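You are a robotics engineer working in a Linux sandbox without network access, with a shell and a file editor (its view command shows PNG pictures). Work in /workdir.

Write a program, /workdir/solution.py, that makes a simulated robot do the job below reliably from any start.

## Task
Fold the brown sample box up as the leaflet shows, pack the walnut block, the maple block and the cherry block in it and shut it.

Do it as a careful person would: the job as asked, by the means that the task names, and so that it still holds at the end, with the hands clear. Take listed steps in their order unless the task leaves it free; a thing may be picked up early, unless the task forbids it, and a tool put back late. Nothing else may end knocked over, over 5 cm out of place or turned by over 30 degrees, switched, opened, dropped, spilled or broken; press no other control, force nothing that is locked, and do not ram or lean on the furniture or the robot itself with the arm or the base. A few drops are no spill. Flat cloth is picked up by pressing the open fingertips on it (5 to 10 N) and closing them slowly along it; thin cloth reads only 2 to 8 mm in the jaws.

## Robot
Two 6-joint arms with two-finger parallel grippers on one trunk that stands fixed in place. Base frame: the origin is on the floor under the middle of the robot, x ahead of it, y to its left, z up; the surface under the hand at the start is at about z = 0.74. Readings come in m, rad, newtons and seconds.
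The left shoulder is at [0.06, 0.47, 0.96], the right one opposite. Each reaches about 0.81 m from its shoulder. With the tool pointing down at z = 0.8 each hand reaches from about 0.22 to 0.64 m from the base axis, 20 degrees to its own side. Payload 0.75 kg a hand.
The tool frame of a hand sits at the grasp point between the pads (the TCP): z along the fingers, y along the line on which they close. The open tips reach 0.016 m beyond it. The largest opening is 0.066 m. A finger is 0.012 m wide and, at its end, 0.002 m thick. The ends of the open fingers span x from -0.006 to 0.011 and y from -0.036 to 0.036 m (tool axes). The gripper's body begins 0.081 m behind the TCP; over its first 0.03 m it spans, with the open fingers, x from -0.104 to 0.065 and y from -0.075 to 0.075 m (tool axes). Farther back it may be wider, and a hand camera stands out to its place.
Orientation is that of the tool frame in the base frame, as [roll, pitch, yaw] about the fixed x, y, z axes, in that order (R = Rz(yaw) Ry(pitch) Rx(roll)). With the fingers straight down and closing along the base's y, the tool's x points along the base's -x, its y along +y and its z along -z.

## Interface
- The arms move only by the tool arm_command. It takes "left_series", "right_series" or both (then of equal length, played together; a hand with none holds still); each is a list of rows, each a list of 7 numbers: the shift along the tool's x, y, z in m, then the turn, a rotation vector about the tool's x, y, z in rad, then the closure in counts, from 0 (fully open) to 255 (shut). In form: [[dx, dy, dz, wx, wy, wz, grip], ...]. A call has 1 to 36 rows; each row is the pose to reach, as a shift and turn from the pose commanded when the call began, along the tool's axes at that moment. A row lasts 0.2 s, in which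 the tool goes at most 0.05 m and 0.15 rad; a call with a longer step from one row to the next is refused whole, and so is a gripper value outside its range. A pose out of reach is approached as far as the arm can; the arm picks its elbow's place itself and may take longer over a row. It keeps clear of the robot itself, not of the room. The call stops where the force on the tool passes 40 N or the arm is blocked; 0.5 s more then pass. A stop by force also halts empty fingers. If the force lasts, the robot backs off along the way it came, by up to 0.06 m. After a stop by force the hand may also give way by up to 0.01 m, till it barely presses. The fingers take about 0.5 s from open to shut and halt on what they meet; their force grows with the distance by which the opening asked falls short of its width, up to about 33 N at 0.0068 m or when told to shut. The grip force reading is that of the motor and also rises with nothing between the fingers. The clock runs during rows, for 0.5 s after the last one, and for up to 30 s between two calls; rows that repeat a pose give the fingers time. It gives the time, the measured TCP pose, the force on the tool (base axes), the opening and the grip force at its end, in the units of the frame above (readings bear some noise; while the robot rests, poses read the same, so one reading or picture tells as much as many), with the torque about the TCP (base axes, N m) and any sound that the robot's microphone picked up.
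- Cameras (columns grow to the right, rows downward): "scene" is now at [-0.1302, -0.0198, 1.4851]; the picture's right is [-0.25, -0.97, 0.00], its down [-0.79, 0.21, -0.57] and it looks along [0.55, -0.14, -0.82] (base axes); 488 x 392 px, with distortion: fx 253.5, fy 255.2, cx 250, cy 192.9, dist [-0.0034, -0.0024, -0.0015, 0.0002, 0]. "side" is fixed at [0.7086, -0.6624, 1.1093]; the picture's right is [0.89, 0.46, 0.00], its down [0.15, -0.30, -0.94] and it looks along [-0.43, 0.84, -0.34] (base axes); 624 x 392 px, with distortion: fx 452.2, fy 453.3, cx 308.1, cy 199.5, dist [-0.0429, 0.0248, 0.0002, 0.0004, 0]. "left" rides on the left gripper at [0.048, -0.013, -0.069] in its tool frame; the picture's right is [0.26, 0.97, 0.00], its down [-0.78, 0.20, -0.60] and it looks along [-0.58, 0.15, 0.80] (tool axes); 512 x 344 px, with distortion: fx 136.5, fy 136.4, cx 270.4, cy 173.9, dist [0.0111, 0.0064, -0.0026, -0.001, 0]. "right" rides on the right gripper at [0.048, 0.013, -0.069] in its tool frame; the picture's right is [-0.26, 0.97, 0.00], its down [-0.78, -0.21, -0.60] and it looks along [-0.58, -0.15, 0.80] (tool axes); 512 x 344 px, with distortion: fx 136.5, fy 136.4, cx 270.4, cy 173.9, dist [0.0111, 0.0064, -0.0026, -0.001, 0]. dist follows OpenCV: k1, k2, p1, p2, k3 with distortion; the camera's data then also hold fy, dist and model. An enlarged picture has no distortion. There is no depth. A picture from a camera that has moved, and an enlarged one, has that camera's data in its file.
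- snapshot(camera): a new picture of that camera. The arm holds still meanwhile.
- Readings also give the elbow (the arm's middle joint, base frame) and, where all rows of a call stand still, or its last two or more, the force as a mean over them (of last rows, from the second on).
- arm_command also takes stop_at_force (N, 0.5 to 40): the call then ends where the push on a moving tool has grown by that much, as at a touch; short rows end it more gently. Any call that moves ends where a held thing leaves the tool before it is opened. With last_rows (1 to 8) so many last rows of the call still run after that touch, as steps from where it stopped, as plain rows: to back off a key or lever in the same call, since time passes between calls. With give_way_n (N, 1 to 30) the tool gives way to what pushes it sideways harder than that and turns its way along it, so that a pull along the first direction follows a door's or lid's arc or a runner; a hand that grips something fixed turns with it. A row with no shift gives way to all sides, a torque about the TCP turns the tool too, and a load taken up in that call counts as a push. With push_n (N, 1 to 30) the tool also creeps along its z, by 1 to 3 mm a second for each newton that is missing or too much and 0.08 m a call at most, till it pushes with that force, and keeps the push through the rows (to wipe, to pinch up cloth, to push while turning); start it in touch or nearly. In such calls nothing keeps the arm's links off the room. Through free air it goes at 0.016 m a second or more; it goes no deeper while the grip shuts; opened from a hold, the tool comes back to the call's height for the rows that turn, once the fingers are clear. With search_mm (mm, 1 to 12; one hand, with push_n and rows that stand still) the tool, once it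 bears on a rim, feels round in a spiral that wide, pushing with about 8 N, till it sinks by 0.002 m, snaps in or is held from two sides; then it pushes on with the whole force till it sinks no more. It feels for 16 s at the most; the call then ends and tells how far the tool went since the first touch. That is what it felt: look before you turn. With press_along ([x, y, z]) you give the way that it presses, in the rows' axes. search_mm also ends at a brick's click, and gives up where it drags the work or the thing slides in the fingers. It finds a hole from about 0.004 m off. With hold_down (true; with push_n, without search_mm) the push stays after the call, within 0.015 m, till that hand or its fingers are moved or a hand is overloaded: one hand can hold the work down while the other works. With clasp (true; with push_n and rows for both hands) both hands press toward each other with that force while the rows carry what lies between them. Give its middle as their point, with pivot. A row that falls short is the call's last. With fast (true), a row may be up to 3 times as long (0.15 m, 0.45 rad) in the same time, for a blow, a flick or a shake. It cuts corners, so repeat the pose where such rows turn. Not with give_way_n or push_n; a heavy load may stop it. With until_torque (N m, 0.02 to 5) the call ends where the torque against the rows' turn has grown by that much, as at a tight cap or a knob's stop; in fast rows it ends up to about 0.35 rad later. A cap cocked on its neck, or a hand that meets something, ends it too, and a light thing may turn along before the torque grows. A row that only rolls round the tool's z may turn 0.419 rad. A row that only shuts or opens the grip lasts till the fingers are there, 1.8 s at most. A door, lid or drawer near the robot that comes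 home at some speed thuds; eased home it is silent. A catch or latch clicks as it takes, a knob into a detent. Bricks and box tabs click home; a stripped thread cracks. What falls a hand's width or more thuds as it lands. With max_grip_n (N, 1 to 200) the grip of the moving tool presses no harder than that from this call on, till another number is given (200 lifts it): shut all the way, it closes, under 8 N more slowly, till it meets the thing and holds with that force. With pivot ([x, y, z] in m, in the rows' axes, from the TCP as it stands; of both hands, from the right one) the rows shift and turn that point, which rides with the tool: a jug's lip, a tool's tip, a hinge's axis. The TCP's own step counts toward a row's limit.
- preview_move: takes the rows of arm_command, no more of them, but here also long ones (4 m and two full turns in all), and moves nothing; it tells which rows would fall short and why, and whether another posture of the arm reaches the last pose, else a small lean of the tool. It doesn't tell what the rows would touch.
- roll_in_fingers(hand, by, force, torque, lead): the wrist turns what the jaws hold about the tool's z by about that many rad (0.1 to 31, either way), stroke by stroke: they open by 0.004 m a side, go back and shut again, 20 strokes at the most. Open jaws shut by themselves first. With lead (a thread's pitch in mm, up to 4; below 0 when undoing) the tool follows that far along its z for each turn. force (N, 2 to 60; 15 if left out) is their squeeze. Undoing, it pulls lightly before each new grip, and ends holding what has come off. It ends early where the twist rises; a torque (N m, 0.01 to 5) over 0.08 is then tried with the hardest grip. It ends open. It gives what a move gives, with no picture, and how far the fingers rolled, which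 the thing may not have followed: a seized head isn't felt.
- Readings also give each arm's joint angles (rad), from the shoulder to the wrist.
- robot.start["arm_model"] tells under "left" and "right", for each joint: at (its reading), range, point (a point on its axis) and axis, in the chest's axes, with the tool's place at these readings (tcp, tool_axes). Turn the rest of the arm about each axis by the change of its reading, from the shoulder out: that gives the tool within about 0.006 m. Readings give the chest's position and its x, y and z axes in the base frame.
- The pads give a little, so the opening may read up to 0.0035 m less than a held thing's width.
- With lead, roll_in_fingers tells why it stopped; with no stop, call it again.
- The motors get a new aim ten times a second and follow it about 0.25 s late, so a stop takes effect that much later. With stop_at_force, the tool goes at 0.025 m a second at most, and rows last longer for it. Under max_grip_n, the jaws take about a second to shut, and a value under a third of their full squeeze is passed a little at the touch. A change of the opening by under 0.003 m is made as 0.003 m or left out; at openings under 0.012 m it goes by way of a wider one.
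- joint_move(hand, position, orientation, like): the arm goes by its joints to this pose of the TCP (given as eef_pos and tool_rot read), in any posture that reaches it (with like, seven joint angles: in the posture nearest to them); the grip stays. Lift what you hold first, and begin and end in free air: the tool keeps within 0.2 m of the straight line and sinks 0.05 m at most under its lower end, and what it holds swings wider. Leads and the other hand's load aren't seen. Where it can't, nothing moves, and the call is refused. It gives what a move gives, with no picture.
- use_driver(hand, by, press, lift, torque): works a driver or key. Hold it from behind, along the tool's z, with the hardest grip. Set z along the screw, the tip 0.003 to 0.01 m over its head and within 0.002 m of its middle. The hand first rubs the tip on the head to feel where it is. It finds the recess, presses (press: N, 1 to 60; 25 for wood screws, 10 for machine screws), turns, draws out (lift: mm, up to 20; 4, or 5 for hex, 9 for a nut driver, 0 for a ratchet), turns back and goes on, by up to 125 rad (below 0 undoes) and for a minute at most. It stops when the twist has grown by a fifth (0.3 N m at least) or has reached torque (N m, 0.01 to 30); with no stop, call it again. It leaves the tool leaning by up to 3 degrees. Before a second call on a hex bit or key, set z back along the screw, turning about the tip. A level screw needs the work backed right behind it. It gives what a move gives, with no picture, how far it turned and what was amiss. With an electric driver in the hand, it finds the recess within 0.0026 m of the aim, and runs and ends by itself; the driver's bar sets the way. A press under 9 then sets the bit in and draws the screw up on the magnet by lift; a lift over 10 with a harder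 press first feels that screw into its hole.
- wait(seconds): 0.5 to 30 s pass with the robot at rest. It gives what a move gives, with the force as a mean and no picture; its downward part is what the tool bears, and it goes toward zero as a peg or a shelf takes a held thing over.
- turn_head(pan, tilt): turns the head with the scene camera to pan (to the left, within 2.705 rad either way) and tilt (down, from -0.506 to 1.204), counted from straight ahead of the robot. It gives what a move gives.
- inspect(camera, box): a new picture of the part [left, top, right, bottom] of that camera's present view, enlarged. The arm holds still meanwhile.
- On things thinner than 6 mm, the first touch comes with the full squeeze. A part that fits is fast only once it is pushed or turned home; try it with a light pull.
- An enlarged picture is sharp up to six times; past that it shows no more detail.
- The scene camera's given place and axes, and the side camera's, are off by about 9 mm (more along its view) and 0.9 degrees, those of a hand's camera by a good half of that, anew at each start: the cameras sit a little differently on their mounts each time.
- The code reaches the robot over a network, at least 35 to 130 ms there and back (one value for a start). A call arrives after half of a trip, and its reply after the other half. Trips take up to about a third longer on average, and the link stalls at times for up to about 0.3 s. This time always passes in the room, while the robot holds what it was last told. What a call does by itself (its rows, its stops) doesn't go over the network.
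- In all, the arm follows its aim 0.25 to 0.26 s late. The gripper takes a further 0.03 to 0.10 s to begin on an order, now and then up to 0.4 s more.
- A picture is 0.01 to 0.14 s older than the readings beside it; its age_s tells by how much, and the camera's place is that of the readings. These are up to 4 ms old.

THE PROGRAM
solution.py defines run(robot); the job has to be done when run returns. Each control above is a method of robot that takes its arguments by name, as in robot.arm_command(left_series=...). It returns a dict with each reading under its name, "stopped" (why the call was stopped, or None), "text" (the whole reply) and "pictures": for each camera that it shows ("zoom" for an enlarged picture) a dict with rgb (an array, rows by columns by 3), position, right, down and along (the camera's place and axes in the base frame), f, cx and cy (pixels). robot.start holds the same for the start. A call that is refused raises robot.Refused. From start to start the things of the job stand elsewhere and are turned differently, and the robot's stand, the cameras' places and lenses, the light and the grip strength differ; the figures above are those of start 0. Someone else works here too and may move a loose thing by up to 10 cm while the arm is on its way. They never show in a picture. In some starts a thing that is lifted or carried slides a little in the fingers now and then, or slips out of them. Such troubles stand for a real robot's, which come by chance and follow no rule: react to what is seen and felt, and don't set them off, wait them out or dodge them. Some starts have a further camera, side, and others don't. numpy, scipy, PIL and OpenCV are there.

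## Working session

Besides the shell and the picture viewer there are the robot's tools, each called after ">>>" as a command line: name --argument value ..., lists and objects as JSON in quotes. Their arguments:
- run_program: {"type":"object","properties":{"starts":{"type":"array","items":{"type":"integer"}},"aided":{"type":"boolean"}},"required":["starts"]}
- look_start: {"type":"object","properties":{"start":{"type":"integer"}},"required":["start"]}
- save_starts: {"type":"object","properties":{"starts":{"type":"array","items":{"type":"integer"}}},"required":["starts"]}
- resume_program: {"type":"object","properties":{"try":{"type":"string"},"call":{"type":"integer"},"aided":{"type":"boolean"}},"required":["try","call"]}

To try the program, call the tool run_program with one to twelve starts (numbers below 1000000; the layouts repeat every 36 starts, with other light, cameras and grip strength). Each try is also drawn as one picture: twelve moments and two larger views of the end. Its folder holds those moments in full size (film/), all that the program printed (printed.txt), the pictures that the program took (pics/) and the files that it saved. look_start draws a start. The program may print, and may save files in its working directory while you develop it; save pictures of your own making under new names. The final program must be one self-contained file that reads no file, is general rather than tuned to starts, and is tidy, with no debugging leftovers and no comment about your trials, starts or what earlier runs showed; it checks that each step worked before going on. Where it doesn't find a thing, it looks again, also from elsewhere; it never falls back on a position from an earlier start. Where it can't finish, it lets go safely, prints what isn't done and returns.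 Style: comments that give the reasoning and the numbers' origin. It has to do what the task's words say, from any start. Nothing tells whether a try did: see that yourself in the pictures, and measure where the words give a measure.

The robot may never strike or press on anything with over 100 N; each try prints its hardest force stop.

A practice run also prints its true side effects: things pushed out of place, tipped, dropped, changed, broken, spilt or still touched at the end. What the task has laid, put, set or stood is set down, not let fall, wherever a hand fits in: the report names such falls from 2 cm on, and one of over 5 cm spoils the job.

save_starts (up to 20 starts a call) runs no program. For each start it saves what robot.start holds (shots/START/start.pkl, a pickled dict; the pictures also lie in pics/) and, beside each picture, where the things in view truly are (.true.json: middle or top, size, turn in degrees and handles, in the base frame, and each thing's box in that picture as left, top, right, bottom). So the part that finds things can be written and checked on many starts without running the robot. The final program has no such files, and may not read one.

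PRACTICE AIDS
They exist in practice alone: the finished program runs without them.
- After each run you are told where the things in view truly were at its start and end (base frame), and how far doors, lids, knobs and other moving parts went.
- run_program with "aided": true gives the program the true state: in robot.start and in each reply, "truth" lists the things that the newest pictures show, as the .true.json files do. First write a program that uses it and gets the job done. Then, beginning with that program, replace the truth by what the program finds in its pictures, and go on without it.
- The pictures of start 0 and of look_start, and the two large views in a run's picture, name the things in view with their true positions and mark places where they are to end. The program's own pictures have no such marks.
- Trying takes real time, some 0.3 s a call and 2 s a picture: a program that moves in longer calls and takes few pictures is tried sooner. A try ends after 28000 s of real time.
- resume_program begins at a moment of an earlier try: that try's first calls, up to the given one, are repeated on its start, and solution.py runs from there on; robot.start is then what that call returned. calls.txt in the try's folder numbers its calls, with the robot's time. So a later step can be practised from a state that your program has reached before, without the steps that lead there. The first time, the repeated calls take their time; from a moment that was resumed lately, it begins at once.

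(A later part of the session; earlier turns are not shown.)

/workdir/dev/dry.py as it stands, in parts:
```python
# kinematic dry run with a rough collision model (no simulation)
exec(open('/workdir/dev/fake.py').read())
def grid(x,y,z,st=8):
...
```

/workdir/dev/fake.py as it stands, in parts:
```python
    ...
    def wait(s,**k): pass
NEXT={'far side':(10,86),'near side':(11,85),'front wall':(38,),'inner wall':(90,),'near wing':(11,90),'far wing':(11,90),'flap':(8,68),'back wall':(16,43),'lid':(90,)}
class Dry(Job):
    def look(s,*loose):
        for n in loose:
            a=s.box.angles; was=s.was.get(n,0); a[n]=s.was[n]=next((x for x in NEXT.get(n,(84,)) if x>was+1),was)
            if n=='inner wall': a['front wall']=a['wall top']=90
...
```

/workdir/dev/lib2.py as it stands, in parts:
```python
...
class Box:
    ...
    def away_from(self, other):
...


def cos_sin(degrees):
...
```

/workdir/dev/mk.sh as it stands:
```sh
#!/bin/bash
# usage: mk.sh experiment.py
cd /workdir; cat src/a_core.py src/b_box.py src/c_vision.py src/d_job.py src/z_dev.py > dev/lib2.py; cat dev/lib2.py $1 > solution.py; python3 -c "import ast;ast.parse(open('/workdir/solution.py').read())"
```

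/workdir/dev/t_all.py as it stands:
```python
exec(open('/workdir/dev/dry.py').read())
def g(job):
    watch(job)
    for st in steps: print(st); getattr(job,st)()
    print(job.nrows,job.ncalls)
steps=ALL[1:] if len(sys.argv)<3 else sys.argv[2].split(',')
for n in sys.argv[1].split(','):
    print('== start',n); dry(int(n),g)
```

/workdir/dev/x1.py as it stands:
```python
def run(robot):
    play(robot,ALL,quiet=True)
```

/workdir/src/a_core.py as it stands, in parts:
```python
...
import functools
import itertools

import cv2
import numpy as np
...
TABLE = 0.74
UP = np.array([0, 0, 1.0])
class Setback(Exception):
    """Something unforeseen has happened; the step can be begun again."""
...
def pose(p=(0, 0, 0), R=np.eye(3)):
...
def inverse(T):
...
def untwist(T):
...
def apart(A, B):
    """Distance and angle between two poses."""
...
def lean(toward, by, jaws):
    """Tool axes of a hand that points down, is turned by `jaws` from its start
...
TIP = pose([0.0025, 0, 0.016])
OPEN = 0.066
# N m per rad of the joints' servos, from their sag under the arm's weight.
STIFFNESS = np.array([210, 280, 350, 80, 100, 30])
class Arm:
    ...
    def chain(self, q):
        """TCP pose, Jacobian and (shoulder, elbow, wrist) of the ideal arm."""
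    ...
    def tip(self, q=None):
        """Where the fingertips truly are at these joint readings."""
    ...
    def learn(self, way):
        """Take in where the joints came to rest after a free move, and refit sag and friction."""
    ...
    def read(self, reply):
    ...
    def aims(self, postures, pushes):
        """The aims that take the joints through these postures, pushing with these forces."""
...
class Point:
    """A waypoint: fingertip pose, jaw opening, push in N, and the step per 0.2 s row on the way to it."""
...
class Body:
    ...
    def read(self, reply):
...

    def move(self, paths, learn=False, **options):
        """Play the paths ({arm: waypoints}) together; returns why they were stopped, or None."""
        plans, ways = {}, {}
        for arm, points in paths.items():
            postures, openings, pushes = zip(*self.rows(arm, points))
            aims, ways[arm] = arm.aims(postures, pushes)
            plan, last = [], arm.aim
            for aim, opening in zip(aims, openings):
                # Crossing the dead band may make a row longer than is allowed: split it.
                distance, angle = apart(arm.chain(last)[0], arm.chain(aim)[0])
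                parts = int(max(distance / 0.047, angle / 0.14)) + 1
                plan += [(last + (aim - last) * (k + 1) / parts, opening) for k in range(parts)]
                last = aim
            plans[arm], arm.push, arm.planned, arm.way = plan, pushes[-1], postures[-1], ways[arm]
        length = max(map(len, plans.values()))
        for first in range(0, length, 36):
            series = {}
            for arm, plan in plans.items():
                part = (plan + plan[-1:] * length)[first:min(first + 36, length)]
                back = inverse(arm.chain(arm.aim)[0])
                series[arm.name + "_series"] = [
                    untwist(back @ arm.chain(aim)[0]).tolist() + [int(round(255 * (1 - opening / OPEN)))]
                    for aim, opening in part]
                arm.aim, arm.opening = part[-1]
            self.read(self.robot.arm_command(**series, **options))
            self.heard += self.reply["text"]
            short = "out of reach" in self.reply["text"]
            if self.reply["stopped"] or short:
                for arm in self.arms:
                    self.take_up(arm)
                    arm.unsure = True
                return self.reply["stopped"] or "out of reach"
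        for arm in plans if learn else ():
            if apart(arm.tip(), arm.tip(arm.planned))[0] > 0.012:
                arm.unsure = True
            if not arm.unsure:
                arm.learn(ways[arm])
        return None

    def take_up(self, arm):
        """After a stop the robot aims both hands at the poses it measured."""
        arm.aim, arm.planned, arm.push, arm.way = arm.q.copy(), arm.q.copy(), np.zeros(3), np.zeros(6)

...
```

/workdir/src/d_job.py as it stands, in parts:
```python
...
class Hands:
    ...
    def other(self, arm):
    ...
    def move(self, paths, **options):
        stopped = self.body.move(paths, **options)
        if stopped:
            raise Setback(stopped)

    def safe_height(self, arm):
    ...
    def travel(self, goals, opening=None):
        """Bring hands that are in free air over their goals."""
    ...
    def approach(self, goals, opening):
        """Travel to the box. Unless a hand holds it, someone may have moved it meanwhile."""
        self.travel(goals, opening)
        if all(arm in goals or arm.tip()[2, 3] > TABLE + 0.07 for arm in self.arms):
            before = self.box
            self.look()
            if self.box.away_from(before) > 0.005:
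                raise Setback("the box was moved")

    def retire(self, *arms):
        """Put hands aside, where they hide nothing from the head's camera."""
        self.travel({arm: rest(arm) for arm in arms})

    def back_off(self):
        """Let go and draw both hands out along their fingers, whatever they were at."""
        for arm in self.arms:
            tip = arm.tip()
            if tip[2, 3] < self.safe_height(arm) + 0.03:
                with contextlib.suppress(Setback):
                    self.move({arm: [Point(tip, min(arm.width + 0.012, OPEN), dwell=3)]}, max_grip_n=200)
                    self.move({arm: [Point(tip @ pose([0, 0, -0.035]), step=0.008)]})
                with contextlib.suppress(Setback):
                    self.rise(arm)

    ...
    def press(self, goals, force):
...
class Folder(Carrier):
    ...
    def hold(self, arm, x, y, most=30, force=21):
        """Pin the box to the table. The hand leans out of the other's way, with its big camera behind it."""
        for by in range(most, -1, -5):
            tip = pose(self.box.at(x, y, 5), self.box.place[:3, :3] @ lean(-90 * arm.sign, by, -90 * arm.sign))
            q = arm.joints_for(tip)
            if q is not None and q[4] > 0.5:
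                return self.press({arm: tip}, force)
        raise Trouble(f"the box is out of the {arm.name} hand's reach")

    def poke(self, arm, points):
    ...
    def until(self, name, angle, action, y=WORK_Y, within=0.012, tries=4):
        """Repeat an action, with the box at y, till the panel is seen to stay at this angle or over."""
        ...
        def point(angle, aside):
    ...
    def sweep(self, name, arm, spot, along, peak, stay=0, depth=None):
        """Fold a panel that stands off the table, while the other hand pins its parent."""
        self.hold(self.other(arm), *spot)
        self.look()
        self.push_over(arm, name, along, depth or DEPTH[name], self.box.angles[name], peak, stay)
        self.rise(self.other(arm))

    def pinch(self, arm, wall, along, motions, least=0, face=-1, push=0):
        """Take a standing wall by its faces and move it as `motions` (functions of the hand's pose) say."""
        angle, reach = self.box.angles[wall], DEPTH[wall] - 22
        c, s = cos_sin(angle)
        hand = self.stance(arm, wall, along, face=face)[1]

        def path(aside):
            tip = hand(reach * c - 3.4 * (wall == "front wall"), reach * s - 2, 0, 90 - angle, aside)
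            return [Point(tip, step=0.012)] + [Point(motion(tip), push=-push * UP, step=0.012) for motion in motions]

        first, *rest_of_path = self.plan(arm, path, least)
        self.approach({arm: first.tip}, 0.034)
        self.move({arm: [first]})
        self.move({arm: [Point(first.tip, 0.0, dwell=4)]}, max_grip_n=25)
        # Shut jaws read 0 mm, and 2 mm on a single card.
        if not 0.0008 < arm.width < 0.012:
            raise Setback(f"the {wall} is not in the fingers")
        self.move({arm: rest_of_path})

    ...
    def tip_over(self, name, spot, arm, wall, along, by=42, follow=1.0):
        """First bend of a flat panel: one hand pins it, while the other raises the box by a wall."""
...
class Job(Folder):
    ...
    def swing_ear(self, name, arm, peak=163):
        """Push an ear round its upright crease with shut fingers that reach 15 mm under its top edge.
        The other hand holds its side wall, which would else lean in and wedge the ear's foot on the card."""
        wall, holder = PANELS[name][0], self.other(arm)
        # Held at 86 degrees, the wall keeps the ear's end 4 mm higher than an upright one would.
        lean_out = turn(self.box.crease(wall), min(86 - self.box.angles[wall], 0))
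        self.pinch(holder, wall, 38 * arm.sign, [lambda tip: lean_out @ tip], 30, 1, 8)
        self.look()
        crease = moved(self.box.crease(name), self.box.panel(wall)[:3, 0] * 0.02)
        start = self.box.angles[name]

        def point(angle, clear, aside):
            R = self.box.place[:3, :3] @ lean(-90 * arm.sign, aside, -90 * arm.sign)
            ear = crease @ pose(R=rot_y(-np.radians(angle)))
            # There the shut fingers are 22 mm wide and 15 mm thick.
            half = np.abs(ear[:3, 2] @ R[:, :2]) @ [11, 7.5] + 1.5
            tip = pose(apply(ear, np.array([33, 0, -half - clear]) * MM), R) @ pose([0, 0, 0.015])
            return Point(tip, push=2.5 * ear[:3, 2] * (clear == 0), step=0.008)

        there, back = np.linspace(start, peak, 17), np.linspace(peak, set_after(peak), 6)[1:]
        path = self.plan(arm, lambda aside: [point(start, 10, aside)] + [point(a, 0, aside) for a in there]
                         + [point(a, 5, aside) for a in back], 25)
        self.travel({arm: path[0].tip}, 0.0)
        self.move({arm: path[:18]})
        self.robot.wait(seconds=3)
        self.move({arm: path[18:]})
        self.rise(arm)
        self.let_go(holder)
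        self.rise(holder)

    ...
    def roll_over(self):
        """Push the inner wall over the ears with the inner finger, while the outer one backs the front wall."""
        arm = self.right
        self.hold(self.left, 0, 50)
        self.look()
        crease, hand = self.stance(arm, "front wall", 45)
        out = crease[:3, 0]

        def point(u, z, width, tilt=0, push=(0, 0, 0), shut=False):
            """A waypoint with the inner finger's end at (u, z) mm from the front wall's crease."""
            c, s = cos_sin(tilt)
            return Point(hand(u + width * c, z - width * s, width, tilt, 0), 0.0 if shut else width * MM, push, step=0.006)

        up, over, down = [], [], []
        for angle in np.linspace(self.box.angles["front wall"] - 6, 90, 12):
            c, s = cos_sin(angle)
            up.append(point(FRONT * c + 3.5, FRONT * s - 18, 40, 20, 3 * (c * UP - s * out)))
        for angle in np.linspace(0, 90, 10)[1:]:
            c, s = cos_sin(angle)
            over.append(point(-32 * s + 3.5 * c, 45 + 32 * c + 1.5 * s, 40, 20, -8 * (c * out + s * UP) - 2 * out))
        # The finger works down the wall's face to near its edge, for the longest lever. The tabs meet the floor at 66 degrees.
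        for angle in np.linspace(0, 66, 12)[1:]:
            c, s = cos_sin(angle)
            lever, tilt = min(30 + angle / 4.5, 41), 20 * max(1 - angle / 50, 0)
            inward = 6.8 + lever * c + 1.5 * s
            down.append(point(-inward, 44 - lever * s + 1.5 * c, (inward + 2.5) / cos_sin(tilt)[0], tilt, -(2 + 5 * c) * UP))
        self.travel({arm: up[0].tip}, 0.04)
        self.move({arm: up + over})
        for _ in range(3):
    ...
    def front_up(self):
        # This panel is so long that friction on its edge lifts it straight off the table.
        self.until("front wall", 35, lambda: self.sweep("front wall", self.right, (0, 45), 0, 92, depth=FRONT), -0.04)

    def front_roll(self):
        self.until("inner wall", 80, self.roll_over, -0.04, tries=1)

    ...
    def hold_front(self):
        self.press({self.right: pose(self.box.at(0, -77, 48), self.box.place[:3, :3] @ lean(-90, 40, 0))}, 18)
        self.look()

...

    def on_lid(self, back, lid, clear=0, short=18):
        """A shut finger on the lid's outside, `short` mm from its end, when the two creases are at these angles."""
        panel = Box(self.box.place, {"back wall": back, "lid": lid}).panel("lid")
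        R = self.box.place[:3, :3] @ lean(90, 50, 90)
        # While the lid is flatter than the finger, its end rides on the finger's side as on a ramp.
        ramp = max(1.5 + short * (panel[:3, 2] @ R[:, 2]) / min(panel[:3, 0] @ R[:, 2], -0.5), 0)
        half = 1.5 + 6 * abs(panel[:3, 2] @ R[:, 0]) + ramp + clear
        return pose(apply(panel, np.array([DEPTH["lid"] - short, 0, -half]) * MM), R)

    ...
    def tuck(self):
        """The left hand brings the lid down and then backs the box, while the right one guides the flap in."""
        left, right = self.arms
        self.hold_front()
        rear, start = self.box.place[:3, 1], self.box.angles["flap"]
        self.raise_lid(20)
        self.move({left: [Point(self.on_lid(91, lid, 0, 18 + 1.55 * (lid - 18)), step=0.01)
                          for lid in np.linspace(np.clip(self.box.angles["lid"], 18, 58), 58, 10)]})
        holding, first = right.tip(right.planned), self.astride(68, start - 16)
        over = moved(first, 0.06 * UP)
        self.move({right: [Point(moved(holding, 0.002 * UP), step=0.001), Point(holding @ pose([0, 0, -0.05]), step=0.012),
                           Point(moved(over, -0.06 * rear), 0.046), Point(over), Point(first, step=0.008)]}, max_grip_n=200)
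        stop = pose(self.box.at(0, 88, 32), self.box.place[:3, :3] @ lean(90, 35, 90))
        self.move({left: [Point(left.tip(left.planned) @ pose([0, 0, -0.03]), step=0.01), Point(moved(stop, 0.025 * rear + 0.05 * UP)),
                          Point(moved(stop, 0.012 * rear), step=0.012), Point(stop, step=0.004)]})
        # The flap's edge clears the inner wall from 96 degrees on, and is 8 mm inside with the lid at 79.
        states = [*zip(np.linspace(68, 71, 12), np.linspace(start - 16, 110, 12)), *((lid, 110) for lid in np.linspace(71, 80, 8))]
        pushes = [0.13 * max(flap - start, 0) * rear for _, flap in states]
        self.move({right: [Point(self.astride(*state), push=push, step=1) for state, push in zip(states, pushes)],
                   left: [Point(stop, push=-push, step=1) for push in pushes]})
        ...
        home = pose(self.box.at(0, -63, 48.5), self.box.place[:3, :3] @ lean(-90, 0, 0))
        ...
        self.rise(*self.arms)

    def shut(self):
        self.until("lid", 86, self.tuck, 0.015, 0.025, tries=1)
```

```bash
cd /workdir && python3 - <<'E'
p='src/a_core.py'; s=open(p).read()
old=s[s.index("    def move(self, paths, learn=False, **options):"):s.index("    def take_up(self, arm):")]
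new='''    def move(self, paths, learn=False, **options):
        """Play the paths ({arm: waypoints}) together; raises Setback if they are stopped."""
        plans = {}
        for arm, rows in {arm: self.rows(arm, points) for arm, points in paths.items()}.items():
            postures, openings, pushes = zip(*rows)
            aims, arm.way = arm.aims(postures, pushes)
            plans[arm], arm.push, arm.planned = list(zip(aims, openings)), pushes[-1], postures[-1]
        self.play(plans, options)
        for arm in plans if learn else ():
            if apart(arm.tip(), arm.tip(arm.planned))[0] > 0.012:
                arm.unsure = True
            if not arm.unsure:
                arm.learn(arm.way)

    @staticmethod
    def split(arm, plan):
        """Crossing the dead band may make a row longer than is allowed, so such rows are split."""
        rows, last = [], arm.aim
        for aim, opening in plan:
            distance, angle = apart(arm.chain(last)[0], arm.chain(aim)[0])
            parts = int(max(distance / 0.047, angle / 0.14)) + 1
            rows += [(last + (aim - last) * (k + 1) / parts, opening) for k in range(parts)]
            last = aim
        return rows

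    def play(self, plans, options):
        """Send rows of (joint aims, opening), 36 to a call."""
        plans = {arm: self.split(arm, plan) for arm, plan in plans.items()}
        length = max(map(len, plans.values()))
        plans = {arm: (plan + plan[-1:] * length)[:length] for arm, plan in plans.items()}
        for first in range(0, length, 36):
            gripping = [arm.name for arm in self.arms if arm.opening == 0 and arm.width > EMPTY]
            series = {}
            for arm, plan in plans.items():
                back = inverse(arm.chain(arm.aim)[0])
                series[arm.name + "_series"] = [
                    untwist(back @ arm.chain(aim)[0]).tolist() + [int(round(255 * (1 - opening / OPEN)))]
                    for aim, opening in plan[first:first + 36]]
                arm.aim, arm.opening = plan[:first + 36][-1]
            self.read(self.robot.arm_command(**series, **options))
            self.heard += self.reply["text"]
            stopped = self.reply["stopped"] or ("out of reach" in self.reply["text"] and "out of reach")
            if not stopped:
                continue
            # The robot takes card that touches both fingers for held, and stops when it comes free.
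            loss = re.search(r"row (\\d+) \\((\\w+) hand\\): the held thing left", stopped)
            if loss and loss[2] not in gripping:
                row = min(first + int(loss[1]), length - 1)
                remaining = {arm: plans[arm][row:] if arm in plans else [(arm.aim, arm.opening)] for arm in self.arms}
                for arm in self.arms:
                    arm.aim, arm.unsure = arm.q.copy(), True
                return self.play(remaining, options)
            for arm in self.arms:
                self.take_up(arm)
                arm.unsure = True
            raise Setback(stopped)

'''
s=s.replace(old,new).replace("import itertools\n","import itertools\nimport re\n").replace("OPEN = 0.066\n","# Shut jaws read 0 mm, and 2 mm on a single card.\nOPEN, EMPTY = 0.066, 0.0008\n")
open(p,'w').write(s)

p='src/d_job.py'; s=open(p).read()
s=s.replace('''        stopped = self.body.move(paths, **options)
        if stopped:
            raise Setback(stopped)
''','''        self.body.move(paths, **options)
''')
s=s.replace('''        # Shut jaws read 0 mm, and 2 mm on a single card.
        if not 0.0008 < arm.width < 0.012:''','''        if not EMPTY < arm.width < 0.012:''')
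s=s.replace('''        self.travel(goals, opening)
        if all(arm in goals or arm.tip()[2, 3] > TABLE + 0.07 for arm in self.arms):
            before = self.box
            self.look()
            if self.box.away_from(before) > 0.005:
                raise Setback("the box was moved")
''','''        self.travel(goals, opening)
        if all(arm in goals or arm.tip()[2, 3] > TABLE + 0.07 for arm in self.arms):
            self.check_box()

    def check_box(self):
        before = self.box
        self.look()
        if self.box.away_from(before) > 0.008:
            raise Setback("the box was moved")
''')
s=s.replace('''                    self.move({arm: [Point(tip @ pose([0, 0, -0.035]), step=0.008)]})''','''                    # A panel may be wedged between the fingers, so they go on opening as they draw out.
                    self.move({arm: [Point(tip @ pose([0, 0, -0.012]), OPEN, step=0.003), Point(tip @ pose([0, 0, -0.035]), step=0.008)]})''')
s=s.replace('''                return self.press({arm: tip}, force)
''','''                self.press({arm: tip}, force)
                return self.check_box()
''')
s=s.replace('''        self.hold(self.other(arm), *spot)
        self.look()
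''','''        self.hold(self.other(arm), *spot)
''')
s=s.replace('''        self.hold(self.left, 0, 50)
        self.look()
''','''        self.hold(self.left, 0, 50)
''')
s=s.replace('''lean(-90, 40, 0))}, 18)
        self.look()''','''lean(-90, 40, 0))}, 18)
        self.check_box()''')
s=s.replace('''30, 1, 8)
        self.look()''','''30, 1, 8)
        self.look(wall)''')
old=s[s.index("        up, over, down = [], [], []\n"):s.index("        # The finger works down the wall's face")]
new='''        def behind(wall, fold):
            """The finger behind the inner wall's edge, or on its face once that leans in."""
            (c, s), (C, S) = cos_sin(wall), cos_sin(wall + fold)
            if wall + fold <= 90:
                return point(45 * c + 50 * C + 3.5, 45 * s + 50 * S - 18, 40, 20, 3 * (C * UP - S * out))
            push = (8 if wall == 90 else 4) * (C * UP - S * out) - 2 * out
            return point(45 * c + 32 * C + 3.5 * S, 45 * s + 32 * S - 1.5 * C, 40, 20, push)

        # The finger sets out a little behind where the panels stand, also after an earlier try.
        angles = self.box.angles
        folded = np.clip(angles["wall top"] + angles["inner wall"] - 20, 0, 80)
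        up = [behind(wall, folded) for wall in np.linspace(angles["front wall"] - 6, 90, 12)]
        over, down = [behind(90, fold) for fold in np.linspace(folded, 90, 10)[1:]], []
'''
s=s.replace(old,new)
s=s.replace('self.roll_over, -0.04, tries=1)','self.roll_over, -0.04, tries=3)').replace('self.tuck, 0.015, 0.025, tries=1)','self.tuck, 0.015, 0.025, tries=3)')
s=s.replace('''        # This panel is so long that friction on its edge lifts it straight off the table.
        self.until("front wall", 35, lambda''','''        self.until("front wall", 4, lambda: self.tip_over("front wall", (0, -103), self.left, "near side", 40, 34, 0.5), -0.04)
        self.until("front wall", 32, lambda''')
s=s.replace('''    def on_lid(self, back, lid, clear=0, short=18):
        """A shut finger on the lid's outside, `short` mm from its end, when the two creases are at these angles."""
''','''    def on_lid(self, back, lid, clear=0):
        """A shut finger on the lid's outside when the two creases are at these angles."""
        # As the lid comes down, the finger draws back from its end to leave room for the other hand.
        short = 18 + 1.55 * max(lid - 18, 0)
''').replace("self.on_lid(91, lid, 0, 18 + 1.55 * (lid - 18))","self.on_lid(91, lid)")
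open(p,'w').write(s)
p='dev/fake.py'; s=open(p).read()
s=s.replace("'front wall':(38,)","'front wall':(7,38)").replace("        for n in loose:\n","        for n in loose if sys._getframe(1).f_code.co_name=='until' else ():\n")
open(p,'w').write(s)
E
dev/mk.sh dev/x1.py && python3 dev/t_all.py 1 2>&1 | sed -n '/^ears/,$p' | cut -c1-120 | head -70
```

```text
ears
    88 hands 342 body-table 70 deck 50 q4 0.34 q2 1.73
    89 hands 370 body-table 70 deck 50 q4 0.34 q2 1.74
    90 hands 370 body-table 70 deck 50 q4 0.34 q2 1.74
    91 hands 107 body-table 70 deck 50 q4 0.34 q2 1.74
    92 hands 26 body-table 70 deck 39 q4 0.34 q2 1.74
    93 hands 31 body-table 70 deck 50 q4 0.34 q2 1.74
    94 hands 73 body-table 70 deck 50 q4 0.34 q2 1.74
    95 hands 94 body-table 70 deck 50 q4 0.34 q2 1.74
    96 hands 91 body-table 101 deck 57 q4 0.37 q2 1.80
    110 hands 412 body-table 70 deck 50 q4 0.29 q2 2.01
    111 hands 439 body-table 70 deck 50 q4 0.29 q2 2.01
    112 hands 439 body-table 70 deck 50 q4 0.29 q2 2.01
    113 hands 107 body-table 70 deck 50 q4 0.29 q2 1.94
    114 hands 26 body-table 70 deck 39 q4 0.29 q2 1.63
    115 hands 31 body-table 70 deck 50 q4 0.29 q2 1.63
    116 hands 73 body-table 70 deck 50 q4 0.29 q2 1.74
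    117 hands 95 body-table 70 deck 50 q4 0.29 q2 1.74
    118 hands 91 body-table 101 deck 57 q4 0.34 q2 1.74
front_up
front_roll
    155 hands 19 body-table 52 deck 140 q4 0.57 q2 1.25
    156 hands 24 body-table 52 deck 140 q4 0.57 q2 1.28
    159 hands 11 body-table 80 deck 65 q4 0.65 q2 1.21
wings
    206 hands 24 body-table 52 deck 43 q4 0.64 q2 1.09
    207 hands 24 body-table 52 deck 75 q4 0.70 q2 1.09
flap
back_wall
    262 hands 115 body-table 19 deck 140 q4 0.58 q2 1.77
pack
  put walnut right [0.433 0.017 0.751] lean 10
  put maple right [0.347 0.017 0.75 ] lean 0
  put cherry right [0.39  0.017 0.75 ] lean 0
shut
    298 hands 24 body-table 72 deck 146 q4 0.58 q2 1.07
3115 305
```

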